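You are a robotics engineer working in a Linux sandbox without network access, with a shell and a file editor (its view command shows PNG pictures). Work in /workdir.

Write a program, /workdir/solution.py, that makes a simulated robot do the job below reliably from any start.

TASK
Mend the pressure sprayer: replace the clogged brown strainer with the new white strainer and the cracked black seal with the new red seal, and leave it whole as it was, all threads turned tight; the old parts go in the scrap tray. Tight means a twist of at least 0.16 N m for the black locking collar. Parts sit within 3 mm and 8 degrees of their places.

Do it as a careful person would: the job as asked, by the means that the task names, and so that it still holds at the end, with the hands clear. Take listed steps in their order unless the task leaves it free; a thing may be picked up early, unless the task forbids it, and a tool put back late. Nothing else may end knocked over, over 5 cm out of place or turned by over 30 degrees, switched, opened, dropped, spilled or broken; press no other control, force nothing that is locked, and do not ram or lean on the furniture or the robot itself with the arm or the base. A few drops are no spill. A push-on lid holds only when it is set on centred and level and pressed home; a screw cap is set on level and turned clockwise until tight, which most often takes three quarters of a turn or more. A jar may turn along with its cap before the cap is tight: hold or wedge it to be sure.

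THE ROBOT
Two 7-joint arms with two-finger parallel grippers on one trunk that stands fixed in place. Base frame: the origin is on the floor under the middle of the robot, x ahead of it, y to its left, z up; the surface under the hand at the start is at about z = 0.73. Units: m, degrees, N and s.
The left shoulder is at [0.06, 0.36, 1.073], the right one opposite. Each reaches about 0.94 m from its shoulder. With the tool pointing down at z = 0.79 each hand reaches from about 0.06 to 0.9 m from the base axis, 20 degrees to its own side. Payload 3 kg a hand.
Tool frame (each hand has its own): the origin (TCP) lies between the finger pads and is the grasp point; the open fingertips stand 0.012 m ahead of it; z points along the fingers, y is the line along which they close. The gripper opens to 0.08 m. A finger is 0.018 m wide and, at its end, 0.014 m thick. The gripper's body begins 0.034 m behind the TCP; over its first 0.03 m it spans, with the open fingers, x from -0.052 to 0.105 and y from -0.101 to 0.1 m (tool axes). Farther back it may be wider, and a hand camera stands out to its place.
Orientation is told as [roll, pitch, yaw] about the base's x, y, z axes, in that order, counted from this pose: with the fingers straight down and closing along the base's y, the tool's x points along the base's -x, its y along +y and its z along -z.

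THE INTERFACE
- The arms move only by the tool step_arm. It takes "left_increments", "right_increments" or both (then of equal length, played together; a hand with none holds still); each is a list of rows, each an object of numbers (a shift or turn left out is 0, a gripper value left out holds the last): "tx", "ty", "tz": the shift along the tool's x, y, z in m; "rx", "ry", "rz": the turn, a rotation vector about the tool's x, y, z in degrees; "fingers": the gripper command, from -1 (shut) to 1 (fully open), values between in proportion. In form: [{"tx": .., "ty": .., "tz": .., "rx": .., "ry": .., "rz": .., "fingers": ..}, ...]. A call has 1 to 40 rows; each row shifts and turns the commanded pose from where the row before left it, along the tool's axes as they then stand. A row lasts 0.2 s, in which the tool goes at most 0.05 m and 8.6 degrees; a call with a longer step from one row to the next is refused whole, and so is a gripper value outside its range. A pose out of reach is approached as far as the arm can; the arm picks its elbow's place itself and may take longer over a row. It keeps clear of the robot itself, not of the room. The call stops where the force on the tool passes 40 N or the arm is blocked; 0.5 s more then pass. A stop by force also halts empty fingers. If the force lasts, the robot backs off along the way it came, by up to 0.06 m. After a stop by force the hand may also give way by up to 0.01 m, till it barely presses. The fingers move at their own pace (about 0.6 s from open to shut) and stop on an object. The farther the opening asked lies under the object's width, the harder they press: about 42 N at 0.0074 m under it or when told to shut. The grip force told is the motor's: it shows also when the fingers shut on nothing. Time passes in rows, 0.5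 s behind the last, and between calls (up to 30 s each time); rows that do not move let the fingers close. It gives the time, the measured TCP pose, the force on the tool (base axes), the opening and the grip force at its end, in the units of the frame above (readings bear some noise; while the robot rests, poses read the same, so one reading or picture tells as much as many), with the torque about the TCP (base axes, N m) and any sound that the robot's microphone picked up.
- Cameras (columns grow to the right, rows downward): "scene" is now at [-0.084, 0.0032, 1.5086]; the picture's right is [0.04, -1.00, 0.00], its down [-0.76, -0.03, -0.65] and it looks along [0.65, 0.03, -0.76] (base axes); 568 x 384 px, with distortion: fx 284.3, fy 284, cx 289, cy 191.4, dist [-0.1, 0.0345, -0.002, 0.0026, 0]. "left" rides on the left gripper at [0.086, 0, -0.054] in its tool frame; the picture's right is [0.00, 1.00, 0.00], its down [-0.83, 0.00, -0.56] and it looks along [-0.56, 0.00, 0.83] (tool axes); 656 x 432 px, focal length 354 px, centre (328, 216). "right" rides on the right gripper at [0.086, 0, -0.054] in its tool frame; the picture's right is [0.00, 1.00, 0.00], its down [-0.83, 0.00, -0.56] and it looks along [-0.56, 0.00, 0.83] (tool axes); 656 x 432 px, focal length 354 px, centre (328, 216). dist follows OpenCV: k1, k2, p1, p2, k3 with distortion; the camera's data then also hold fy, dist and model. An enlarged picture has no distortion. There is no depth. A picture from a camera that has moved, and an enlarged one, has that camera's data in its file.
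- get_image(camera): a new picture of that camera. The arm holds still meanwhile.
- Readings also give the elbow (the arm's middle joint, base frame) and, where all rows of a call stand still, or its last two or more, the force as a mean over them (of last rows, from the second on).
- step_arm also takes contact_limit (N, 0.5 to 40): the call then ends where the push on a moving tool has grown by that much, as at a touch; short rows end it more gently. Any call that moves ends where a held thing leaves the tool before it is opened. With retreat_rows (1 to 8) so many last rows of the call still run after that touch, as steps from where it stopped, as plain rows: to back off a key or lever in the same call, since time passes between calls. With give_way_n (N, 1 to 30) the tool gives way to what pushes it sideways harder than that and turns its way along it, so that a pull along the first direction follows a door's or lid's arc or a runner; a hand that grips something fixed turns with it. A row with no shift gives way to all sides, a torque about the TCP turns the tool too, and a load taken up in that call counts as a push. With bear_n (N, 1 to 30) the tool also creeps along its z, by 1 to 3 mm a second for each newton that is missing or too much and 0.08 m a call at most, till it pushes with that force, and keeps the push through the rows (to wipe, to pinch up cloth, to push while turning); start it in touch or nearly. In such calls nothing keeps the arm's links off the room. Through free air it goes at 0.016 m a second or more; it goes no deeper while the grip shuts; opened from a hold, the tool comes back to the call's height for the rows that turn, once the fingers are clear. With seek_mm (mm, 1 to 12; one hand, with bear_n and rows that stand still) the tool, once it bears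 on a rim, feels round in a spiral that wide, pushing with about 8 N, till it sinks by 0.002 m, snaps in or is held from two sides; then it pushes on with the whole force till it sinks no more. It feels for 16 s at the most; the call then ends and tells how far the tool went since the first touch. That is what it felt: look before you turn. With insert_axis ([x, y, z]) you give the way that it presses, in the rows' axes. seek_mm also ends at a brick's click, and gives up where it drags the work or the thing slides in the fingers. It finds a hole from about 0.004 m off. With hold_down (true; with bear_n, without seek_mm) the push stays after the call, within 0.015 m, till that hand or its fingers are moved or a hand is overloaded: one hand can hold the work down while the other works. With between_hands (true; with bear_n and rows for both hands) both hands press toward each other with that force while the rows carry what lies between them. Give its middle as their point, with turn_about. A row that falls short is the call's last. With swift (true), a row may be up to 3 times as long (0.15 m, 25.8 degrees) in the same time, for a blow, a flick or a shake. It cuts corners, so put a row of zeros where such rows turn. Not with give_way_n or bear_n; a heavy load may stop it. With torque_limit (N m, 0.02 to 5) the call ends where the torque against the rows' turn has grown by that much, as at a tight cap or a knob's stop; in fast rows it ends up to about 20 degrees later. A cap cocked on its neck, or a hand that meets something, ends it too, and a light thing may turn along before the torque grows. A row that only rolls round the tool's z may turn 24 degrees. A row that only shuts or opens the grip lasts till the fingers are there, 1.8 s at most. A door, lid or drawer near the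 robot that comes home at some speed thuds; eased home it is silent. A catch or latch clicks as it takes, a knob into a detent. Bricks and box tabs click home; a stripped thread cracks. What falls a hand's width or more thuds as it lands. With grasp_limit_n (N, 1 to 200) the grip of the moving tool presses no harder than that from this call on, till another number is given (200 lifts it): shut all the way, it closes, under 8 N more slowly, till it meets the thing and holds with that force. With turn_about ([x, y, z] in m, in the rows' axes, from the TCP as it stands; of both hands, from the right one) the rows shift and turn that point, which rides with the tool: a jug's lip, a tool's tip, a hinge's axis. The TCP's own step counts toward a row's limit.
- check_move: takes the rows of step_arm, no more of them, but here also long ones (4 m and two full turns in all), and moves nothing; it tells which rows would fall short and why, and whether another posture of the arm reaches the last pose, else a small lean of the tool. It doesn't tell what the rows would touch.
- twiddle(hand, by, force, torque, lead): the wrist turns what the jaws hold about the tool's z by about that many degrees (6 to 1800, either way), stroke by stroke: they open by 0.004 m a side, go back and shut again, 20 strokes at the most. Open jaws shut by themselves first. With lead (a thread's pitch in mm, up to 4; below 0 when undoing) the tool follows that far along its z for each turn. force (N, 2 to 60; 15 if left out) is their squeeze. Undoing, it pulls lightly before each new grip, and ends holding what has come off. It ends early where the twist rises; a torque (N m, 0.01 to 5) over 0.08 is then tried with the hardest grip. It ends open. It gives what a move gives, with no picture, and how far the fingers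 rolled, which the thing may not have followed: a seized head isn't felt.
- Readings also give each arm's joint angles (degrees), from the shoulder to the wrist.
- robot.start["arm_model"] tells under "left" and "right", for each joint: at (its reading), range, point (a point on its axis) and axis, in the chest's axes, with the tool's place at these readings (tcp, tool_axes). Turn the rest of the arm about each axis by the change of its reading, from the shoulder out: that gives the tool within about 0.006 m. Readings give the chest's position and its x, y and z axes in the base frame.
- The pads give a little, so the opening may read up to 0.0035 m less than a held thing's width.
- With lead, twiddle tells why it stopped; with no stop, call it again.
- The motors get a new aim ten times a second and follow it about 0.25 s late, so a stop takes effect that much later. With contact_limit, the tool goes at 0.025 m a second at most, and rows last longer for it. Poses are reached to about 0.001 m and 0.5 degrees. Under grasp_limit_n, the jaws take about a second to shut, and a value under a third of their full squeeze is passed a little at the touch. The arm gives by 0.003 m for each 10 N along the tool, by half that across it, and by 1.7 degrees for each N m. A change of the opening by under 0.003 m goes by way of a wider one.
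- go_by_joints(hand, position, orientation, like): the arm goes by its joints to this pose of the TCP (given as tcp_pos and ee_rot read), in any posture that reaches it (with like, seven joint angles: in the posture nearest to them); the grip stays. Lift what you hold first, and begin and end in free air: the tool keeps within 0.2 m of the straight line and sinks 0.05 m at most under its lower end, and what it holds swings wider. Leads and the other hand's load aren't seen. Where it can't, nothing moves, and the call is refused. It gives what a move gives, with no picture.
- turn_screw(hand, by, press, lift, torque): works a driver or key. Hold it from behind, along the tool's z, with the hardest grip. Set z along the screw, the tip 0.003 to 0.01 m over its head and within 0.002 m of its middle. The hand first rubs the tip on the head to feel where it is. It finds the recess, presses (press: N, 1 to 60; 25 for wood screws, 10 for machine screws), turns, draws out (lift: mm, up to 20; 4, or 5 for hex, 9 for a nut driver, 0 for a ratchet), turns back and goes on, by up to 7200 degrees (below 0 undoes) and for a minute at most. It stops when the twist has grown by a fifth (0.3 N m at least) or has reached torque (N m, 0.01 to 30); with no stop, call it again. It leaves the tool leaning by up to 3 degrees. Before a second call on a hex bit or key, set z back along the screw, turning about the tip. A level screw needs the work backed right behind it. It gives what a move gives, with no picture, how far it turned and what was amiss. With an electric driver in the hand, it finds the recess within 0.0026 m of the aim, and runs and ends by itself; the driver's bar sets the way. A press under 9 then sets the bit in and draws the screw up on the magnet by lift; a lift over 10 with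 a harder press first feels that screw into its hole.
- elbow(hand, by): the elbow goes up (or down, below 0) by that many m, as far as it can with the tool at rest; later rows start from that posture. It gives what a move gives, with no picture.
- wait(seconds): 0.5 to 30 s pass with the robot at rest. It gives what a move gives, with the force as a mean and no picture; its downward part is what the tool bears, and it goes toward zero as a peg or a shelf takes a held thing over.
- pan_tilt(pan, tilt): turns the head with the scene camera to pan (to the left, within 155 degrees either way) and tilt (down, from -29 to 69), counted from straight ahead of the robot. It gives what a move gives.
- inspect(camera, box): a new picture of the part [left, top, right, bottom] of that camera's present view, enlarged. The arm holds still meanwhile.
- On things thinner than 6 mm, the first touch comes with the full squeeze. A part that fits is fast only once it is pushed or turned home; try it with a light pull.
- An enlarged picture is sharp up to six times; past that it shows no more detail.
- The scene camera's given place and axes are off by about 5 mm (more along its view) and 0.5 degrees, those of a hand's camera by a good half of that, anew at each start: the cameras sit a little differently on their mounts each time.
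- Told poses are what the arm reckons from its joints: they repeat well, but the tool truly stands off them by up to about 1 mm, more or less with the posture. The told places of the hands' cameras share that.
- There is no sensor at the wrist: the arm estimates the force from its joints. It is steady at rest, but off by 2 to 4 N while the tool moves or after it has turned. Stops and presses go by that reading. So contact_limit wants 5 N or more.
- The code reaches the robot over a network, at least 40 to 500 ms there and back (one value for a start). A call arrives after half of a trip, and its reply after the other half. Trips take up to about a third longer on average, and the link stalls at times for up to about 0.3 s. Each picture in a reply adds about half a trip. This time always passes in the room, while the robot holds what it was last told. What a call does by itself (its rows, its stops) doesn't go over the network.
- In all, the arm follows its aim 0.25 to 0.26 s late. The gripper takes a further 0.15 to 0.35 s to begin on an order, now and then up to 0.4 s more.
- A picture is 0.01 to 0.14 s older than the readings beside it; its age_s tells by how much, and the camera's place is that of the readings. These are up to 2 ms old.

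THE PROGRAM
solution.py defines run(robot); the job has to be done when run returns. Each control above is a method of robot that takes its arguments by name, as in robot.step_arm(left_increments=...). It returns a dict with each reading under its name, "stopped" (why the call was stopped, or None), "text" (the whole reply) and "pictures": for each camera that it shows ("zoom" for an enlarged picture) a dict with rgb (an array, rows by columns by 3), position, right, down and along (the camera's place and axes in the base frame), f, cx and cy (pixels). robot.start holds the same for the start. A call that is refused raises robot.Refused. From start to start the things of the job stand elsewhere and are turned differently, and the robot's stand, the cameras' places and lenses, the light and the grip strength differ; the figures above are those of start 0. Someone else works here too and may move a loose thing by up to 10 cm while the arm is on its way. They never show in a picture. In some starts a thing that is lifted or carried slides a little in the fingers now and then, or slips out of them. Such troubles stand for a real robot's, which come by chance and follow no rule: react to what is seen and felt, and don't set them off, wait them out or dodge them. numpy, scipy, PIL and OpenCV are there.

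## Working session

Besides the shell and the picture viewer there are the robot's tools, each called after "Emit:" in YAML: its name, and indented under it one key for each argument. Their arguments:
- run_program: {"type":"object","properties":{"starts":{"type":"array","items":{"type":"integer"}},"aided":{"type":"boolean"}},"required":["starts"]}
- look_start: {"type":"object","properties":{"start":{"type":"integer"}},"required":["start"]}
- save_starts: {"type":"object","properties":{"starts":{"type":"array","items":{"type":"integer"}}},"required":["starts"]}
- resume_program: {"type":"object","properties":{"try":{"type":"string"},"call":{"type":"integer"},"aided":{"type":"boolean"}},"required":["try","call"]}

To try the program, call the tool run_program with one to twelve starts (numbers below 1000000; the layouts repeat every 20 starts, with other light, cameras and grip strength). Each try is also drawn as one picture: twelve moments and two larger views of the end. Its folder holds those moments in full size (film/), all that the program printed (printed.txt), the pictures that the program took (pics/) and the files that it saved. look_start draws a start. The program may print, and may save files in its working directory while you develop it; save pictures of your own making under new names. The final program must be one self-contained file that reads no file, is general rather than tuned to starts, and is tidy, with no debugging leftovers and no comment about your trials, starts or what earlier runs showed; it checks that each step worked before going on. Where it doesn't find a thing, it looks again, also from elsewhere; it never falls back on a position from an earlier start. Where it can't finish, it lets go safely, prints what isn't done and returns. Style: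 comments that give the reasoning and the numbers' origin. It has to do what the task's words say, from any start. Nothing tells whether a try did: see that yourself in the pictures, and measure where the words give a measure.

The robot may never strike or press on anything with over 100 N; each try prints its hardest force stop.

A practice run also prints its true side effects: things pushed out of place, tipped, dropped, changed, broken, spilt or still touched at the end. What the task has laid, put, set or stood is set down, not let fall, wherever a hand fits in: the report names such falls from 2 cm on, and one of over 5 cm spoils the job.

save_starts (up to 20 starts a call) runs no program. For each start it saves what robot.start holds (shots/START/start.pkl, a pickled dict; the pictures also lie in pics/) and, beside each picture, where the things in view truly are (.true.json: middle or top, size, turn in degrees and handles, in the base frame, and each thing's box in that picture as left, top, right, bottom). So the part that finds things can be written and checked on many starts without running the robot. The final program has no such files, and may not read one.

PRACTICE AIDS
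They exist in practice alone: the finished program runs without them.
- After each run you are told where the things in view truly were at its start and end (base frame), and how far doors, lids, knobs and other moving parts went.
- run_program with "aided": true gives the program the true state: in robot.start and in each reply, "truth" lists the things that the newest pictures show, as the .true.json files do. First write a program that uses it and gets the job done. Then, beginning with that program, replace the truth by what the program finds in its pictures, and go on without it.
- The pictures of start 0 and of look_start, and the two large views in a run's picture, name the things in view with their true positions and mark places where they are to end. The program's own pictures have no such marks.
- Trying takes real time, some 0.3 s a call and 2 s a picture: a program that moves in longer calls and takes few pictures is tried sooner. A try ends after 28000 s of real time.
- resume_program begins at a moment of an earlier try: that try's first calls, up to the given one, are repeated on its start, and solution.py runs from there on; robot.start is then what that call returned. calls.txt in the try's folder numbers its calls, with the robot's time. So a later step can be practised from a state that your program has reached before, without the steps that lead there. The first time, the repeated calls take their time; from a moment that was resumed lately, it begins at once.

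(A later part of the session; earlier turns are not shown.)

```bash
cd /workdir && cat src/f_job.py
```

```text
# ---------------------------------------------------------------------------- finding things

TABLE = 0.73                    # about; the calibration finds the true height
TRIES = 8                       # at any one step
STANDOFF = 0.045                # from so far off a grasp the camera sees the part past the fingers
CARRY, CREEP = 0.025, 0.012     # m a row: with a load, and close beside things


class Scout:
    """Moves the hands about the work place and finds things with the cameras."""

    def __init__(self, robot, parts):
        self.head, self.left, self.right = Head(robot), Hand(robot, "left"), Hand(robot, "right")
        self.bench = Bench(Pose(UP * (TABLE + BOARD_THICKNESS)), parts)     # as yet only its height is known
        self.setbacks = 0                   # in the present step

    def other(self, hand):
        return self.left if hand is self.right else self.right

    def nearer_hand(self, point):
        return min(self.left, self.right, key=lambda hand: apart(hand.shoulder, point))

    def may_take(self, hand, pose):
        """Whether a pose seems in reach, with the hand (0.11 m in radius) off trunk, wall and parked hand."""
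        other, body = self.other(hand), np.array([pose.at(-0.07), hand.wrist(pose)])
        parked = np.array([other.home.at(-0.12), other.wrist(other.home)])
        return (hand.may_reach(pose) and pose.foot[0] > 0.2
                and self.bench.board.to_local(body)[:, 1].min() > WALL + 0.15
                and np.linalg.norm(body - parked[:, None], axis=2).min() > 0.26
                and all(apart(body[1], place) > 0.04 for place in hand.barred))

    def clear_height(self, hand, pose, straight=False):
        """How high a pose must be to clear all things; over the board a load has only the sprayer to clear."""
        bench, level = self.bench, Pose(np.zeros(3), pose.axes)
        under = tallest = bench.board.foot[2] + TALLEST
        if straight and bench.on_board(pose.foot, -0.04):
            under = max([bench.neck.foot[2]] + [p.pose.foot[2] + p.shape.height for p in bench.stack()])
        fingers, body = (lowest_corner(boxes, pose.axes) for boxes in np.split(hand_boxes(WIDE_OPEN), [4]))
        load = hand.part.shape.lowest(level @ hand.grip) if hand.part else 0.0
        return max(under - min(load, fingers), tallest - body) + 0.02

    def reaches(self, hand, goal, room=None):
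        """Whether the arm can come down to a pose without flipping its wrist, and with room for the forearm."""
        low = hand.posture(goal)
        if low is None or room and room.clearance(hand.arm.forearm(low)) < Arm.RADIUS + 6 * MM:
            return False
        high = hand.posture(Pose(at_height(goal.foot, max(goal.foot[2], self.clear_height(hand, goal))), goal.axes))
        return high is not None and abs(high[4] - low[4]) < 60

    def transit(self, hand, goal):
        """Up, across and down. A load that keeps its attitude is carried straight, low and slowly."""
        straight = hand.part is not None and angle(hand.aim.up, goal.up) < 30
        height = max(self.clear_height(hand, pose, straight) for pose in (hand.aim, goal))
        risen, above = (Pose(at_height(pose.foot, max(pose.foot[2], height)), pose.axes) for pose in (hand.aim, goal))
        if straight:
            hand.go(risen, above, goal, pace=CARRY)
        else:
            hand.go(risen)
            hand.fly(above)
            hand.go(goal)

    def park(self, hand):
        if np.linalg.norm(hand.aim.foot - hand.home.foot) > 0.02:
            self.transit(hand, hand.home)

    def travel(self, hand, goal):
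        self.park(self.other(hand))
        self.transit(hand, goal)

    def look_down(self, hand, point, aside=np.zeros(3)):
        """Aim the hand's camera at a point from 0.45 m over the board, as near to `aside` of it as the arm gets."""
        place = at_height(point + aside, self.bench.board.foot[2] + 0.45)
        easy = at_height(hand.shoulder + [0.42, -0.2 * hand.side, 0], place[2])     # at half the arm's reach
        for eye in np.linspace(place, easy, 10, endpoint=False):
            # The camera looks 34 degrees off the tool's axis, so the tool leans nearly as far the other way.
            attitudes = [swing(-UP, point - eye) @ tool_axes(yaw) @ spin(Y, 30) for yaw in range(0, 360, 15)]
            poses = [Pose(eye - axes @ hand.mount.foot, axes) for axes in attitudes]
            poses = [pose for pose in poses if angle(pose.up, -UP) < 36 and self.may_take(hand, pose)]
            for pose in sorted(poses, key=hand.roll_to):
                if self.reaches(hand, pose):
                    self.travel(hand, pose)
                    return

    def survey(self, hand, centre, without=None):
        """The free room around a point. Each view leaves shadows and glare, so it takes three; nine after a setback."""
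        views, sides = [], [(0.09, 180), (0.09, 300), (0.09, 60)]
        for distance, side in sides + [(0.25, side) for side in range(90, 450, 60) if self.setbacks]:
            self.look_down(hand, centre, distance * spin(UP, side) @ X)
            views.append(hand.look(centre, WHOLE))
            hand.green = views[-1].green = self.bench.green_in(views[-1])
        for part in self.bench.parts:
            if part.see_through and part not in self.bench.stack() + [without, self.left.part, self.right.part]:
                self.bench.see_loose(views, part)
        return Room(self.bench, views, centre, without)

    def find_sprayer(self):
        """Find the sprayer by its yellow knob; the true one, unlike its pictures, has the board around it."""
        bench, rise = self.bench, NECK_HEIGHT + HEAD_SEAT
        knob_height = bench.board.foot[2] + rise + HEAD.height - 9 * MM         # of its middle
        for pan in (None, 30, -30):
            if pan:
                self.head.turn(pan, 48)
            view = self.head.look(self.head.whole.on_plane(self.head.whole.centre, TABLE)[0], 1.0)
            _, _, sizes, middles = cv2.connectedComponentsWithStats(np.uint8(view.mask("yellow")))
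            found = []
            for knob in view.on_plane(middles[1:][sizes[1:, 4] > 10], knob_height):
                guess = Pose(at_height(knob, bench.board.foot[2] + rise))
                score, head = best_match([view], HEAD, [guess], lattice((0.02, 0.02, 0), 2 * MM), 2 * MM)
                boards = [Pose(head.at(-rise), spin(UP, yaw)) for yaw in range(-45, 46)]
                framed, board = best_match([view], BOARD, boards, lattice((9 * MM, 9 * MM, 0), 3 * MM), 3 * MM)
                found.append((score + framed, head, board))
            for _, head, board in best_first(found)[:3]:
                close = self.head.look(head.to_world(HEAD.middle), 0.2)
                score, head = best_match([close], HEAD, [head], lattice((6 * MM, 6 * MM, 0), MM), MM)
                if score > 0.35:
                    board = Fit([view], BOARD, board, 5 * MM, (0, 0, 2), reach=4 * MM).pose
                    bench.board = Pose(head.at(-rise), board.axes)
                    self.head.green = bench.green_in(view)
                    bench.see_leaflet(view)
                    return
        raise Trouble("the sprayer was not found")

    def calibrate(self, hand):
        """Find how the hand's camera truly sits, and give the sprayer's head as this arm reckons it.

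        Half a turn of the hand shows the error across the tool, a lean that along it, and a far
        view that of the camera's axes.
        """
        head = self.bench.neck.shifted(UP * HEAD_SEAT)
        yaw = hand.bearing(head.foot)
        sights = []
        for turn, lean, place in ((0, 0, (0.05, 0, -0.17)), (0, 0, (0, 0, -0.075)),
                                  (180, 0, (0, 0, -0.075)), (60, -38, (0, 0, -0.095))):
            middle = head.to_world(HEAD.middle)
            axes = tool_axes(yaw - hand.side * (turn - 20)) @ spin(Y, lean)
            self.travel(hand, Pose(middle + axes @ place, axes))
            view = hand.look(middle, 0.11 if sights else 0.16)
            reach = 0.014 if sights else 0.04       # over twice the error of this camera, or of the scene camera
            shifts = lattice((reach, reach, 0.01), 2 * MM) @ view.camera.axes.T
            fit = Fit([view], HEAD, best_match([view], HEAD, [head], shifts, 1.2 * MM)[1], 0.01, 0)
            if fit.share < FOUND:
                raise Mishap(f"the {hand.name} camera does not see the sprayer")
            if not sights:
                head = fit.pose
                hand.green = self.bench.green_in(hand.look(middle, WHOLE))
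            sure = np.linalg.inv(np.linalg.inv(fit.weight) + np.eye(3) * (0.2 * MM) ** 2)     # with the arm's own noise
            sights.append((hand.pose, view.camera.to_local(fit.pose.to_world(HEAD.middle)), np.linalg.cholesky(sure).T))

        def mount(x):
            return hand.mount @ Pose(x[:3], Rotation.from_rotvec(x[3:6]).as_matrix())

        def misses(x):
            seen = [weight @ ((tool @ mount(x)).to_world(point) - x[6:]) for tool, point, weight in sights]
            return np.concatenate(seen + [x[:3] / (4 * MM), x[3:6] / np.radians(0.25)])      # the mount's stated errors

        x = least_squares(misses, np.r_[np.zeros(6), head.to_world(HEAD.middle)], x_scale=MM).x
        if np.abs(misses(x)).max() > 8:
            raise Mishap(f"the {hand.name} camera's views of the sprayer disagree")
        hand.mount = mount(x)
        return x[6:] - HEAD.middle

    def get_bearings(self):
        """Find the sprayer, and make both arms agree on where it is."""
        self.park(self.left)
        self.park(self.right)
        self.find_sprayer()
        self.left.arm.wall = self.right.arm.wall = self.bench.board.foot[1] + WALL
        main = self.nearer_hand(self.bench.neck.foot)
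        second = self.calibrate(self.other(main))
        self.bench.board.foot = second - UP * (NECK_HEIGHT + HEAD_SEAT)
        difference = self.calibrate(main) - second
        self.bench.board.foot += difference
        self.other(main).offset += difference
        self.other(main).aim = self.other(main).aim.shifted(difference)

    def find_tray(self):
        """Find the tray from above: where it was, or else over either half of the board."""
        bench, hand = self.bench, self.nearer_hand(self.bench.neck.foot)
        halves = [bench.board.to_world(np.array([x, y, 0])) for x in (-0.05, 0.05) for y in (-0.18, 0.18)]
        for place in ([bench.tray.foot] if bench.tray else []) + halves:
            self.look_down(hand, place)
            if bench.see_tray(hand.look(place, 0.3 if bench.tray else 0.45)):
                return
        raise Trouble("the scrap tray was not found")

    def guesses(self, part):
        """Where a part may be: where it was or fell, where the scene camera has it, then where the hands see it."""
        bench, doubtful = self.bench, []
        last, part.pose = part.pose, None
        if last:
            yield last
        if part.lost_at is not None:
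            yield Pose(at_height(part.lost_at, bench.floor(part.lost_at)))
        for camera, x, y in ([(self.head, 0.05, y) for y in (-0.25, 0.25)]
                             + [(None, x, y) for x in (0.13, -0.1) for y in (-0.05, -0.35, 0.25)]):
            place = bench.board.to_world(np.array([x, y, 0]))
            if camera:
                self.park(self.left)
                self.park(self.right)
                view = camera.look(place, 0.46)
            else:
                hand = self.nearer_hand(place)
                self.look_down(hand, place)
                view = hand.look(place, WHOLE)
            view.green = bench.green_in(view)
            for attitudes in (part.attitudes[:1], part.attitudes[1:]):
                found = bench.spot(view, part, attitudes)
                yield from [pose for score, pose in found[:3] if score > 0.5]
                doubtful += found
        yield from [pose for score, pose in best_first(doubtful)[:25] if score > CHANCE]

    def look_for(self, hand, part, guess):
        """A part's pose at or around a guess, or None. Two views have to agree on it.

        From above little hides it; from the side, past the tank rather than over it, its tilt shows.
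        """
        bench, middle = self.bench, guess.to_world(part.shape.middle)

        def shown(view, near, reach):       # in clutter some edges match by chance, so more is asked
            return recognise([view], part, near, reach, (10, 20), bench.solids(), either_end=True, least=0.5)

        self.look_down(hand, middle)
        above = hand.look(middle, 0.24)
        seen = shown(above, guess, (0.02, 0.02, 0))
        for _, near in [] if seen else bench.spot(above, part, part.attitudes)[:3]:
            seen = seen or shown(above, near, (4 * MM, 4 * MM, 0))
        if not seen:
            return None
        middle = seen.to_world(part.shape.middle)
        aside = 0.24 * unit(np.cross(UP, middle - bench.neck.foot))
        aside *= np.sign(aside @ (hand.shoulder - middle))
        for turn in (0, 180, 90, 270):
            self.look_down(hand, middle, spin(UP, turn) @ aside)
            side = hand.look(middle, 0.15)
            pose = shown(side, seen, (6 * MM, 6 * MM, 0.012))
            if pose:
                depths = np.arange(-15, 16)[:, None] * MM * unit(middle - side.camera.foot)
                _, pose = best_match([above, side], part.shape, [pose], depths, MM, bench.solids())
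                fit = Fit([above, side], part.shape, pose, 3 * MM, 3, bench.solids(), grade=0.4 * MM)
                if fit.share > SURE:
                    return fit.pose
        return None

    def find(self, part):
        """Find a loose part; gives the hand that saw it."""
        tried = []
        for guess in self.guesses(part):
            middle = guess.to_world(part.shape.middle)
            if all(np.linalg.norm(middle - place) > 0.03 for place in tried):
                tried.append(middle)
                hand = self.nearer_hand(middle)
                part.pose = self.look_for(hand, part, guess)
                if part.pose:
                    return hand
        raise Mishap(f"the {part.name} was not found")


# ---------------------------------------------------------------------------- handling parts

class Handler(Scout):
    """Picks parts up, passes them from hand to hand and puts them down."""

    def choose(self, hand, room, options, suits):
        """The best of options (cost, tool pose, points in the tool's axes, ...) that the arm reaches.

        Clearance counts up to 15 mm, less the cost; 2 mm is the least that the survey can vouch for.
        After setbacks chance has a say, so that what went wrong is not just done again.
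        """
        ranked, chance = [], np.random.default_rng(self.setbacks)
        for option in options:
            cost, pose, points = option[:3]
            clearance = min(room.clearance(pose.to_world(points)), room.clearance(hand.wrist(pose)[None]) - Arm.RADIUS)
            if clearance > 2 * MM and self.may_take(hand, pose):
< truncated lines 274-560 >
...der(self, part):
        return next((hand for hand in (self.left, self.right) if hand.part is part), None)

    def find_whole_sprayer(self):
        self.get_bearings()
        for part in (self.old_strainer, self.old_seal, self.pump, self.collar):
            part.pose = self.bench.seat(part)

    def hover(self, hand, top):
        """Bring the hand over the top of the sprayer; after each setback it looks from another side."""
        pose = Pose(top + UP * STANDOFF, tool_axes(hand.bearing(top) - 30 * hand.side * (self.setbacks % 4)))
        if apart(hand.aim.foot, top) < 0.01:
            hand.go(Pose(at_height(hand.aim.foot, pose.foot[2]), hand.aim.axes), pose, pace=CARRY)
        else:
            self.travel(hand, pose)

    def see_on_tank(self, hand, part, rise=0.0):
        """Look whether a part sits on the tank, well or badly; the hand stays over it."""
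        bench = self.bench
        guess = bench.seat(part).shifted(UP * rise)
        top = guess.at(part.shape.height)
        self.hover(hand, top)
        view = hand.look(top - UP * 0.015, 0.11)
        others = bench.solids(part)
        seen = recognise([view], part, guess.shifted(UP * 2 * MM), (4 * MM, 4 * MM, 8 * MM), (8,), others)
        if seen:
            # One view leaves the depth open by some 2 mm; so if the proper place explains it as well, that is taken.
            free = Fit([view], part.shape, seen, MM, 1, others, reach=MM)
            proper = Fit([view], part.shape, guess, (MM, MM, 0.2 * MM), 0, others)
            if proper.score + proper.share > free.score + free.share - 0.18:
                seen = proper.pose
        if seen or part in bench.stack():
            part.pose = seen
        return seen is not None

    def top_of_tank(self):
        """The uppermost thing on the tank, as (shape, upright pose, what may hide it)."""
        bench, stack = self.bench, self.bench.stack()
        if not stack:
            return NECK, bench.neck, []
        shape = stack[-1].shape
        return shape, Pose(stack[-1].pose.at(shape.height) - UP * shape.height), bench.solids(stack[-1])

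    def lift_off(self, hand, part):
        """Take the part that the hand has just seen on the tank straight up and off it."""
        top = part.pose.at(part.shape.height)
        pose = Pose(top - UP * (part.shape.height - part.shallow - FINGERTIP), hand.aim.axes)
        hand.open(opening(part.rim))
        hand.go(pose.shifted(UP * 0.03))
        if hand.feel(-UP * 0.03, slow=0) > 3 * MM or not hand.shut(part.rim):
            hand.open(opening(part.rim))
            raise Mishap(f"the fingers did not close on the {part.name}")
        hand.hold(part, part.pose)
        shape, under, others = self.top_of_tank()
        hand.go(pose.shifted(UP * (under.foot[2] + shape.height + 0.025 - (pose @ hand.grip).foot[2])), pace=CREEP)
        view = self.look_at_grip(hand)
        if Fit([view], shape, under, MM, 1, others + [(part.shape, hand.pose @ hand.grip)]).share < CHANCE:
            hand.feel(pose.foot - hand.aim.foot)
            hand.release()
            raise Mishap(f"what was under the {part.name} came along with it")

    def collar_rise(self, hand):
        """How far the collar stands over its tight place, seen from between the open fingers."""
        part = self.collar
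        view = hand.look(part.pose.at(0.025), 0.11)
        guess, others = Pose(part.pose.foot), self.bench.solids(part)
        _, guess = best_match([view], COLLAR, [guess], lattice((2 * MM, 2 * MM, 5 * MM), MM), 0.7 * MM, others)
        fit = Fit([view], COLLAR, guess, (MM, MM, 2 * MM), 1, others)
        if fit.share < FOUND:
            raise Mishap("the collar is not in sight")
        part.pose = fit.pose
        return part.pose.foot[2] - self.bench.seat(part).foot[2]

    def wind_back(self, hand, way):
        """Open the fingers around the collar and roll back for a stroke; `way` is 1 to undo, -1 to tighten.

        Gives the lowest pose for the grip: the pump's knob is under the palm, which stays 2 mm over it.
        """
        knob = self.bench.seat(self.pump).at(PUMP.height)
        lowest = at_height(self.collar.pose.at(COLLAR.height), knob[2] - PALM + 2 * MM)
        above = lowest + UP * 4 * MM
        upright, back = tool_axes(hand.angles(hand.aim)[2]), tool_axes(hand.easy_yaw(above) - way * self.STROKE / 2)
        hand.open(opening(self.collar.rim))
        hand.go(Pose(at_height(above, hand.aim.foot[2]), upright), Pose(above, upright), Pose(above, back),
                pace=CREEP, roll=23)
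        return Pose(lowest, hand.aim.axes)

    def turn_collar(self, hand, start, degrees, travel, **options):
        """Grip the collar and turn it, following the thread by `travel`; False if the turn was stopped."""
        hand.go(start, pace=2 * MM)
        if not hand.shut(self.collar.rim, squeeze=35):
            raise Mishap("the fingers did not close on the collar")
        return hand.move(start.turned(spin(UP, degrees), start.foot).shifted(UP * travel), **options)

    def comes_off(self, hand):
        """Lift the gripped collar, or put it back if the tank comes along.

        The tank is too light to be felt, so its shoulder is compared from picture to picture. From
        17 mm up a collar that slips is out of the fingers before it can catch its thread again.
        """
        start, neck = hand.aim, self.bench.neck.foot
        before, rises = hand.look(neck, WHOLE), np.arange(-2, 19) * MM
        points = self.bench.board.to_world(np.vstack([lattice((0.055, 0.055, 0), MM), lattice((0.01, 0.11, 0), MM)]))
        points += UP * FIXTURES[0, 1, 2]        # the tank's shoulder, with the tops of handle and wand
        for lift in UP * np.c_[[7, 17]] * MM:
            hand.go(start.shifted(lift), pace=4 * MM)
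            after, hiding = hand.look(neck, WHOLE), [(HEAD, self.collar.pose), (HEAD, self.collar.pose.shifted(lift))]
            shown = points[before.sees(points, hiding) & after.sees(points, hiding) & after.sees(points + lift, hiding)]
            was = sample(before.log, before.project(shown))
            changes = [np.std(sample(after.log, after.project(shown + UP * rise)) - was) for rise in rises]
            if rises[np.argmin(changes)] > lift[2] / 2:
                hand.feel(-lift)
                return False
        hand.hold(self.collar, self.collar.pose.shifted(lift))
        return True

    def unscrew(self, hand):
        """Undo the collar; ends holding it, lifted clear of its thread."""
        for _ in range(10):
            start = self.wind_back(hand, 1)
            needed = (THREAD - self.collar_rise(hand)) / PITCH * 360
            degrees = np.clip(needed + 130, 90, self.STROKE)        # the height is good to a third of a turn
            limit = self.TIGHT + self.DRIFT * np.clip(needed + 40, 0, degrees)
            self.turn_collar(hand, start, degrees, PITCH * degrees / 360, roll=14, torque_limit=float(limit))
            self.collar.pose = self.collar.pose.shifted(hand.aim.foot - start.foot)
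            if hand.roll_to(start) < 40:
                # A collar that has only just caught its thread jams backward; a little forward frees it.
                self.turn_collar(hand, self.wind_back(hand, -1).shifted(UP * MM), -60, -PITCH / 6, torque_limit=1.0)
            elif degrees > needed + 60 and self.comes_off(hand):
                return
        raise Trouble("the collar does not come off")

    def has_come_off(self, part, rise=0.0):
        """Whether a part is off the tank already, as after a slip; it is then looked for when it is needed."""
        if self.see_on_tank(self.main, part, rise):
            return False
        if not part.taken:
            raise Mishap(f"the {part.name} is not seen on the tank")
        return True

    def take_off_collar(self):
        hand, room = self.main, None
        if not hand.part:
            if self.has_come_off(self.collar, THREAD / 2):
                return
            room = self.survey(hand, self.side_of_board(hand))
            self.travel(hand, Pose(self.collar.pose.at(0.09), tool_axes(hand.bearing(self.collar.pose.foot))))
            self.unscrew(hand)
            hand.go(hand.aim.shifted(UP * 0.06), pace=CREEP)        # straight up off the pump
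        self.set_aside(hand, room)

    def take_out_pump(self):
        hand = self.main
        if not hand.part:
            if self.has_come_off(self.pump):
                return
            self.lift_off(hand, self.pump)
        self.lower_into(hand, STAND, self.bench.stand, [], self.bench.stand.foot[2], 0.025)

    def take_out(self, part):
        """Scrap an old part. If it falls where it cannot be had, the sprayer is mended first, which makes room."""
        astray = part.taken and not self.holder(part) and part not in self.bench.stack()
        if not astray or self.setbacks < TRIES // 2:
            self.scrap(part)

    def scrap(self, part):
        """Take an old part off the tank, or from where it has fallen, and set it down in the tray."""
        bench, hand = self.bench, self.holder(part)
        self.find_tray()
        room = self.survey(hand or self.main, bench.tray.foot)
        may_be_on_tank = part in bench.stack() or not (part.pose or self.new_strainer.brought)
        if not hand and may_be_on_tank and self.see_on_tank(self.main, part):
            hand = self.main
            self.lift_off(hand, part)
        hand = hand or self.pick_up(part, to_fit=False)
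        # The places keep a flange 7 mm off the walls. The seal goes toward one end, the strainer to the other.
        places = lattice((0.051, 0.021, 0), 0.01) + UP * TRAY_BOXES[0, 1, 2]
        wanted = X * (-0.02 if part is self.old_seal else 0.04)
        self.put_down(hand, room, [(0.05 * apart(place, wanted), bench.tray.to_world(place)) for place in places])
        if not self.is_scrapped(part):
            raise Mishap(f"the {part.name} is not in the tray")

    def is_scrapped(self, part):
        """Look whether an old part lies in the tray."""
        bench, seen = self.bench, None
        self.find_tray()
        if part.pose:
            view = self.main.look(part.pose.to_world(part.shape.middle), 0.16)
            seen = recognise([view], part, part.pose, (6 * MM, 6 * MM, 0), (8,), bench.solids(part))
        if not seen:
            self.find(part)
        return bench.in_tray(part.pose.to_world(part.skin)).all()

    def check_tray(self):
        for part in (self.old_seal, self.old_strainer):
            if self.holder(part) or not self.is_scrapped(part):
                self.scrap(part)

    def install(self, part):
        """Put a part on the tank, the collar on top of its thread, and see that it sits right."""
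        hand, rise = self.holder(part), THREAD if part is self.collar else 0.0
        if part.brought and not hand:
            if self.see_on_tank(self.main, part, rise):
                if self.sits(part, rise):
                    return
                hand = self.main
                self.lift_off(hand, part)
            elif part is not self.order[0] and self.find(part) and part.pose.foot[2] < self.bench.neck.foot[2]:
                self.install(self.order[self.order.index(part) - 1])       # its fall may have knocked that one off
        hand = hand or self.pick_up(part, to_fit=True)
        part.brought = True
        if not from_top(hand.grip):
            taker = self.hand_over(hand)
            if not taker:
                self.set_aside(hand)
                raise Mishap(f"the {part.name} could not be taken by its top")
            hand = taker
        # The collar hides more of what is under it, so it is measured from higher up.
        hover = 0.045 if part is self.collar else 0.025
        self.lower_into(hand, *self.top_of_tank(), self.bench.seat(part).foot[2] + rise, hover)
        if not (self.see_on_tank(hand, part, rise) and self.sits(part, rise)):
            raise Mishap(f"the {part.name} does not sit right")

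    def sits(self, part, rise):
        """Whether a part was seen in its place. Stricter than the task: a seal on its spigot is only 2 mm high."""
        miss = part.pose.at(part.shape.height) - self.bench.seat(part).at(part.shape.height + rise)
        return np.hypot(*miss[:2]) < 3 * MM and miss[2] < 1.5 * MM and angle(part.pose.up, UP) < 2.5

    def tighten(self):
        """Screw the collar down until, at its tight height, it stops a fresh turn at once.

        Long strokes end 75 degrees short of the thread's end, as judged by the collar's height.
        The rest goes in short, slow ones, over which the torque reading has little room to drift.
        """
        hand, tight, short = self.main, False, 45
        self.hover(hand, self.collar.pose.at(COLLAR.height))
        for _ in range(14):
            lowest = self.wind_back(hand, -1)
            rise = self.collar_rise(hand)
            if tight and rise < 1.2 * MM:
                return
            degrees = float(np.clip(rise / PITCH * 360 - 75, short, self.STROKE))
            travel = np.clip(rise, 0, PITCH * degrees / 360)
            self.turn_collar(hand, lowest.shifted(UP * travel), -degrees, -travel, roll=12 if degrees > short else 4,
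                             torque_limit=self.TIGHT + self.DRIFT * (degrees - short))
            tight = "torque" in hand.stopped and hand.roll_to(lowest) < 15
            self.collar.pose = self.collar.pose.shifted(-UP * travel)
        raise Trouble("the collar does not get tight")

    def attempt(self, step):
        """Do a step, again after each mishap."""
        self.setbacks = 0
        while self.setbacks < TRIES:
            try:
                return step()
            except Mishap as mishap:
                print(f"Setback: {mishap}.")
                self.setbacks += 1
        raise Trouble(f"{TRIES} tries went wrong")

    def clear_hands(self):
        """Set down what is still held, on a free place or else right under it, and take the hands away."""
        for hand in (self.left, self.right):
            if hand.part:
                with contextlib.suppress(Mishap, Trouble):
                    self.set_aside(hand)
            if hand.part:
                hand.feel(UP * (self.bench.board.foot[2] - hand.aim.foot[2]))
                hand.release()
            else:
                hand.open(hand.width + 6 * MM)      # the fingers may still be on the collar
            self.park(hand)


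def run(robot):
    job = Job(robot)
    steps = job.steps()
    try:
        while steps:
            job.attempt(steps[0][1])
            steps.pop(0)
        print("The sprayer is mended and the old parts are in the scrap tray.")
    except (Trouble, robot.Refused) as trouble:
        print(f"Stopped: {trouble}. Not done: {', '.join(name for name, _ in steps)}.")
    try:
        job.attempt(job.clear_hands)
    except (Trouble, robot.Refused):
        print("Not done: the hands are not clear of the work.")
```

```bash
cd /workdir && sed -n 258,565p src/f_job.py
```

```text
# ---------------------------------------------------------------------------- handling parts

class Handler(Scout):
    """Picks parts up, passes them from hand to hand and puts them down."""

    def choose(self, hand, room, options, suits):
        """The best of options (cost, tool pose, points in the tool's axes, ...) that the arm reaches.

        Clearance counts up to 15 mm, less the cost; 2 mm is the least that the survey can vouch for.
        After setbacks chance has a say, so that what went wrong is not just done again.
        """
        ranked, chance = [], np.random.default_rng(self.setbacks)
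        for option in options:
            cost, pose, points = option[:3]
            clearance = min(room.clearance(pose.to_world(points)), room.clearance(hand.wrist(pose)[None]) - Arm.RADIUS)
            if clearance > 2 * MM and self.may_take(hand, pose):
                cost += MM * (0.01 * hand.twist(pose) + max(self.setbacks - 1, 0) * chance.random())
                ranked.append((min(clearance, 15 * MM) - cost, option))
        ranked = (option for _, option in best_first(ranked) if suits(option))
        return next((o for o in itertools.islice(ranked, 300) if self.reaches(hand, o[1], room)), None)

    def grasps(self, part):
        """The ways to take a loose part, as (cost, tool pose, the hand's points, radius held, opening).

        The cost is the clearance that it takes to make up for a grip that is not plain, upright and centred.
        Past 58 degrees of tilt the hand's body would be on the table before the fingers.
        """
        up = part.pose.up
        frame = Pose(part.pose.foot, swing(UP, up) @ spin(UP, np.degrees(np.arctan2(up[1], up[0]))))     # y is level
        grips = [(0.25 * MM * abs(lean) + 0.8 * abs(off), top_grip(part.deep, lean).shifted(X * off), part.bands[-1])
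                 for lean in range(-25, 26, 5) for off in (-4 * MM, 0, 4 * MM)]
        grips += [(10 * MM, grip_at(height, lean), band) for band in part.bands for lean in range(0, 360, 10)
                  for height in np.linspace(*band[:2], 2 * round((band[1] - band[0]) / 0.014) + 1)[1::2]]
        fine = part.shape.skin(spacing=2 * MM)          # no flange may come under the pads
        grips = [g for g in grips if box_distance(hand_boxes(2 * g[2][2] + 4 * MM), g[1].to_local(fine)) > 1.5 * MM]
        # In a tight place the fingers open less, or come askew to a lying part and turn it as they close.
        openings = [(PLAY, 0), (4 * MM, 0)] + [(0.55 * MM * abs(a), a) for a in (-40, -20, 20, 40) if abs(up[2]) < 0.5]
        skin = frame.to_world(part.skin)
        for turned, (cost, grip, (low, high, radius)) in itertools.product(turnings(frame), grips):
            square = turned @ grip
            tilt = angle(square.up, -UP)
            for play, skew in openings if tilt < 58 else ():
                pose, width = square.turned(spin(UP, skew), square.foot), opening(radius, play)
                points = pose.to_world(np.vstack([hand_points(width), hand_points(2 * radius)]))
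                rise = max(0.0, (self.bench.floor(points) - points[:, 2]).max() + 2 * MM)
                pose = pose.shifted(UP * rise)
                # Raised off the floor, the pads still have to lie on 4 mm of the part's widest line.
                line = pose.to_local(frame.at(np.arange(low + MM / 2, high, MM)[:, None]))
                on_pads = np.abs(line[:, ::2] - [0, FINGERTIP - PAD]).max(axis=1) < PAD - MM / 2
                if on_pads.sum() >= 4 and box_distance(hand_boxes(width), pose.to_local(skin)) > 3 * MM:
                    awkward = rise + 0.1 * MM * tilt + abs(play - PLAY) + 8 * MM * self.bench.roofed(points)
                    yield cost + awkward, pose, hand_points(width), radius, width

    def way_out(self, room, part, pose, width):
        """A shift from a grasp to the open sky, along which the hand can come in and leave with the part; or None."""
        skin, points = part.pose.to_world(part.skin), pose.to_world(hand_points(width))
        load, touching = (pose @ gripped(pose, part.pose)).to_world(part.skin), min(room.clearance(skin), 0) - MM
        ways = [UP, -pose.up] + [spin(UP, side) @ unit([2, 0, 1]) for side in range(0, 360, 20)]
        for length, way in itertools.product((STANDOFF, 0.08, 0.12), ways):
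            if not self.bench.roofed(np.vstack([load, points]) + length * way) and all(
                    room.clearance(points + shift) > MM and room.clearance(load + shift) > touching
                    and box_distance(hand_boxes(width), pose.to_local(skin - shift)) > MM
                    for shift in np.arange(length, 0, -0.01)[:, None] * way):
                return length * way
        return None

    def meetings(self, giver, part, grip, radius):
        """Poses (giver's, taker's) in which the other hand can take a part by its top, the easiest first."""
        taker, giving = self.other(giver), grip.inverse()
        points = giving.to_world(np.vstack([hand_points(2 * radius), hand_points(opening(radius))]))
        boxes = np.vstack([hand_boxes(2 * part.rim)[:4], hand_boxes(opening(part.rim))])
        takes = turnings(top_grip(part.deep, 0))
        takes = [(min(box_distance(boxes, take.to_local(points)), 0.01), take) for take in takes]

        def strain(hand, pose):         # 1 is about the limit; easiest is to point half down, half at the other hand
            return max(angle(pose.up, [0.2, -hand.side, -1]) / 55, hand.twist(pose) / 140)

        # Between the shoulders and over the board, high enough for a hand on its side to clear all things.
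        place = np.array([max(self.bench.neck.foot[0] - 0.08, 0.5), 0.02, self.bench.board.foot[2] + TALLEST + 0.1])
        found = []
        for tilt, aside, roll in itertools.product(range(0, 91, 15), (-25, 0, 25), range(0, 360, 15)):
            axes = spin(UP, aside) @ spin(X, -taker.side * tilt) @ spin(UP, roll)
            pose = Pose(place - axes @ part.shape.middle, axes)
            effort = strain(giver, pose @ giving)
            for gap, take in takes if effort < 1 else ():
                if gap > 3 * MM and strain(taker, pose @ take) < 1:
                    found.append((effort ** 2 + strain(taker, pose @ take) ** 2 - 50 * gap, pose @ giving, pose @ take))
        return [pair for _, *pair in sorted(found, key=lambda item: item[0])]

    def plan_grasp(self, part, room, to_fit):
        """The hand, its pose, the radius held and the opening.

        A part to be fitted is taken by its top, or else so as to suit a handover, or else anyhow.
        """
        nearer, grasps = self.nearer_hand(part.pose.foot), list(self.grasps(part))
        for choosy, hand in itertools.product((True, False) if to_fit else (False,), (nearer, self.other(nearer))):
            def suits(option):
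                _, pose, _, radius, width = option
                grip = pose.inverse() @ part.pose
                return (self.way_out(room, part, pose, width) is not None
                        and (not choosy or from_top(grip) or self.meetings(hand, part, grip, radius)))
            choice = self.choose(hand, room, grasps, suits)
            if choice:
                return hand, choice[1], *choice[3:]
        raise Mishap(f"no hand can get at the {part.name}")

    def pick_up(self, part, to_fit):
        """Find a loose part and take it; gives the hand that holds it."""
        hand = self.find(part)
        room = self.survey(hand, part.pose.to_world(part.shape.middle), part)
        for _ in range(4):
            hand, pose, radius, width = self.plan_grasp(part, room, to_fit)
            way = self.way_out(room, part, pose, width)
            hand.open(width)
            self.travel(hand, pose.shifted(way))
            try:
                self.take(hand, part, pose, unit(way), radius)
            finally:
                hand.go(Pose(pose.foot + way, hand.aim.axes), pace=CARRY)
            if hand.part:
                return hand
        raise Mishap(f"the {part.name} does not lie still")

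    def take(self, hand, part, pose, way, radius):
        """Close in on a part and grip it, unless a last look from close by calls for a new plan."""
        planned, width = part.pose, hand.width
        hand.go(pose.shifted(way * STANDOFF), pace=CREEP)
        close = hand.look(planned.to_world(part.shape.middle), part.shape.height + 0.07)
        seen = recognise([close], part, planned, [8 * MM] * 3, (8, 16), self.bench.solids(part), either_end=True)
        if not seen:
            raise Mishap(f"the {part.name} is no longer where it was")
        part.pose = seen
        held_at = UP * planned.to_local(pose.foot)[2]
        correction = seen.to_world(held_at) - planned.to_world(held_at)
        if np.linalg.norm(correction) > 5 * MM or angle(seen.up, planned.up) > 4:
            return
        pose = pose.turned(swing(planned.up, seen.up), pose.foot).shifted(np.maximum(correction, [-1, -1, -MM]))
        hand.go(pose.shifted(way * 0.04))
        if hand.feel(-way * 0.04, slow=0) > 4 * MM or not hand.shut(radius):
            hand.open(width)
            raise Mishap(f"the fingers did not close on the {part.name}")
        hand.hold(part, seen)

    def hand_over(self, giver):
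        """Let the other hand take the held part by its top; gives that hand, or None if they cannot meet."""
        taker, part = self.other(giver), giver.part
        for give, take in self.meetings(giver, part, giver.grip, giver.held_width / 2)[:60:3]:
            ready = take.shifted(-take.up * 0.1)
            if self.reaches(giver, give) and self.reaches(taker, ready) and self.reaches(taker, take):
                break
        else:
            return None
        self.travel(giver, give)
        taker.open(opening(part.rim))
        taker.fly(ready)
        taker.go(take.shifted(-take.up * 0.04))
        planned = give @ giver.grip
        view = taker.look(planned.to_world(part.shape.middle), part.shape.height + 0.06)
        giver.rest()
        view.blinds += [(giver.pose, low, high) for low, high in hand_boxes(giver.width)]
        seen = recognise([view], part, planned, [0.01] * 3, (8, 16)) or planned
        take = Pose(seen.foot, swing(planned.up, seen.up) @ planned.axes) @ planned.inverse() @ take
        taker.go(take.shifted(-take.up * 0.03))
        taken = taker.feel(take.up * 0.03, slow=0) < 4 * MM and taker.shut(part.rim)
        if taken:
            giver.release()
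            taker.hold(part, seen)
        else:
            taker.open(opening(part.rim))
        free = giver if taken else taker
        free.go(free.aim.shifted(-free.aim.up * 0.08))
        free.fly(free.home)
        return taker if taken else None

    def look_at_grip(self, hand):
        """A view of the held part and of what is just under it."""
        shape, held = hand.part.shape, hand.aim @ hand.grip
        view = hand.look(held.at(0.6 * shape.height - 0.015), 0.095 + 0.3 * shape.height)
        hand.check_grip(view)
        return view

    def put_down(self, hand, room, spots):
        """Set the held part down on the freest of the spots (cost, place), as it lay or stood."""
        part = hand.part
        points = np.vstack([hand_points(round(hand.width + 14 * MM, 3)), hand.grip.to_world(part.skin)])
        poses = [hand.resting(spin(UP, turn) @ hand.aim.axes, np.zeros(3)) for turn in range(0, 360, 15)]
        options = [(cost, pose.shifted(spot), points, spot) for cost, spot in spots for pose in poses]
        choice = self.choose(hand, room, options, lambda option: not self.bench.roofed(option[1].to_world(points)))
        if not choice:
            raise Trouble(f"there is no room to put the {part.name} down")
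        _, pose, _, spot = choice
        self.travel(hand, pose.shifted(UP * 0.035))         # over the tray's rim, should that have been moved
        self.look_at_grip(hand)
        if self.bench.in_tray(spot):
            hiding = self.bench.solids() + [(part.shape, hand.pose @ hand.grip)]
            fit = Fit([hand.look(spot, WHOLE)], TRAY, self.bench.tray, 2 * MM, (0, 0, 2), hiding, grade=0.6 * MM)
            if fit.count > 20 and fit.share < CHANCE:
                raise Mishap("the tray is no longer where it was")
        hand.go(hand.resting(hand.aim.axes, spot + UP * 0.03))
        if hand.feel(-UP * 0.032, limit=7) > 8 * MM:        # aimed 2 mm deep, so that it does touch
            hand.go(hand.aim.shifted(UP * 0.02))
            raise Mishap(f"something is in the way of the {part.name}")
        hand.release()
        hand.go(hand.aim.shifted(UP * 0.04), pace=CREEP)

    def set_aside(self, hand, room=None):
        """Put the held part on a free place on the hand's own side of the board."""
        middle = self.side_of_board(hand)
        spots = middle + lattice((0.15, 0.09, 0), 0.02)
        spots = spots[self.bench.on_board(spots, 0.045) & ~self.bench.in_tray(spots)]
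        self.put_down(hand, room or self.survey(hand, middle), [(0.02 * apart(s, middle), s) for s in spots])

    def side_of_board(self, hand):
        """A place on the board where a hand clears both the tank's wand and the pump's tube."""
        return self.bench.board.to_world(np.array([-0.05, 0.235 * hand.side, 0]))

    def lower_into(self, hand, mouth, pose, others, seat, hover):
        """Lower the held part along the axis of a thing (shape `mouth` at `pose`) until its foot is at height `seat`.

        Both are measured in one picture, so what error the camera still has drops out.
        """
        part, axes = hand.part, tool_axes(hand.bearing(pose.foot))
        self.travel(hand, hand.resting(axes, pose.at(mouth.height + hover)))
        for gap in (hover, 6 * MM):
            hand.go(hand.resting(axes, pose.at(mouth.height + gap)))
            view = self.look_at_grip(hand)
            hiding = others + [(part.shape, hand.pose @ hand.grip)]
            # The rims are rings within rings, so a search can land a ring off; the expected place competes with it.
            _, found = best_match([view], mouth, [pose], lattice((6 * MM, 6 * MM, 0), MM), 0.7 * MM, hiding)
            fits = [Fit([view], mouth, guess, (MM, MM, 0.3 * MM), 0, hiding) for guess in (pose, found)]
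            fit = fits[1] if fits[1].share > fits[0].share + 0.1 else fits[0]
            if fit.share > FOUND:
                pose = fit.pose
            elif gap == hover:
                self.set_aside(hand)
                raise Mishap(f"the place for the {part.name} is not in sight")
        start = hand.resting(axes, pose.at(mouth.height + 3 * MM))
        if not self.peck(hand, start, pose.foot[2] + mouth.height + 4 * MM - seat):
            hand.go(start.shifted(UP * hover), pace=CREEP)
            raise Mishap(f"the {part.name} did not go in")
        hand.release()

    @staticmethod
    def peck(hand, start, depth):
        """Go down by `depth`; False if the part will not.

        The play is about as small as the servos' error, 0.5 mm. Where the part catches, it is
        lifted off and tried a little to one side. Fingertips that reach under its rim land first,
        a few mm early; it then sinks home by itself.
        """
        height, bottom = start.foot[2], start.foot[2] - depth
        for nudge in [0 * X] + [0.8 * MM * spin(UP, side) @ X for side in (0, 120, 240, 60, 180, 300)]:
            hand.go(Pose(at_height(start.foot + nudge, height), start.axes))
            entry = min(9 * MM, height - bottom)
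            hand.feel(-UP * entry, slow=entry)
            if not hand.stopped and hand.aim.foot[2] > bottom + MM:
                hand.feel(UP * (bottom - hand.aim.foot[2]), slow=8 * MM)
            if hand.pose.foot[2] < bottom + 10 * MM:
                return True
            height = hand.pose.foot[2] + 4 * MM
        return False


def from_top(grip):
    """Whether a part is held so nearly along its axis that the hand can fit it."""
    return angle(grip.up, -UP) < 26


# ---------------------------------------------------------------------------- the job

class Job(Handler):
    """The repair, step by step. Each step looks at how things stand first, so it can be tried again."""

    STROKE = 270                # degrees: what the last joint gives with a margin
    TIGHT = 0.45                # N m: the 0.16 asked for, and twice the reading's noise of 0.15
    DRIFT = 0.006               # N m: so much the torque reading may change with each degree that the wrist rolls

    def __init__(self, robot):
        self.old_strainer, self.new_strainer = strainer("old strainer", "brown"), strainer("new strainer", "white")
        self.old_seal, self.new_seal = seal("old seal", "black"), seal("new seal", "red")
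        self.pump, self.collar = pump(), collar()
        self.order = [self.new_strainer, self.new_seal, self.pump, self.collar]
        super().__init__(robot, [self.old_strainer, self.old_seal] + self.order)

    def steps(self):
        return [("find the sprayer", self.find_whole_sprayer),
                ("take off the collar", self.take_off_collar),
                ("take out the pump", self.take_out_pump),
                ("take out the old seal", lambda: self.take_out(self.old_seal)),
                ("take out the old strainer", lambda: self.take_out(self.old_strainer)),
                ("fit the new strainer", lambda: self.install(self.new_strainer)),
                ("fit the new seal", lambda: self.install(self.new_seal)),
                ("put back the pump", lambda: self.install(self.pump)),
                ("put back the collar", lambda: self.install(self.collar)),
                ("tighten the collar", self.tighten),
                ("see both old parts into the scrap tray", self.check_tray)]

    @property
    def main(self):
        """The hand that works at the sprayer."""
        return self.nearer_hand(self.bench.neck.foot)

    def holder(self, part):
        return next((hand for hand in (self.left, self.right) if hand.part is part), None)

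    def find_whole_sprayer(self):
        self.get_bearings()
        for part in (self.old_strainer, self.old_seal, self.pump, self.collar):
```

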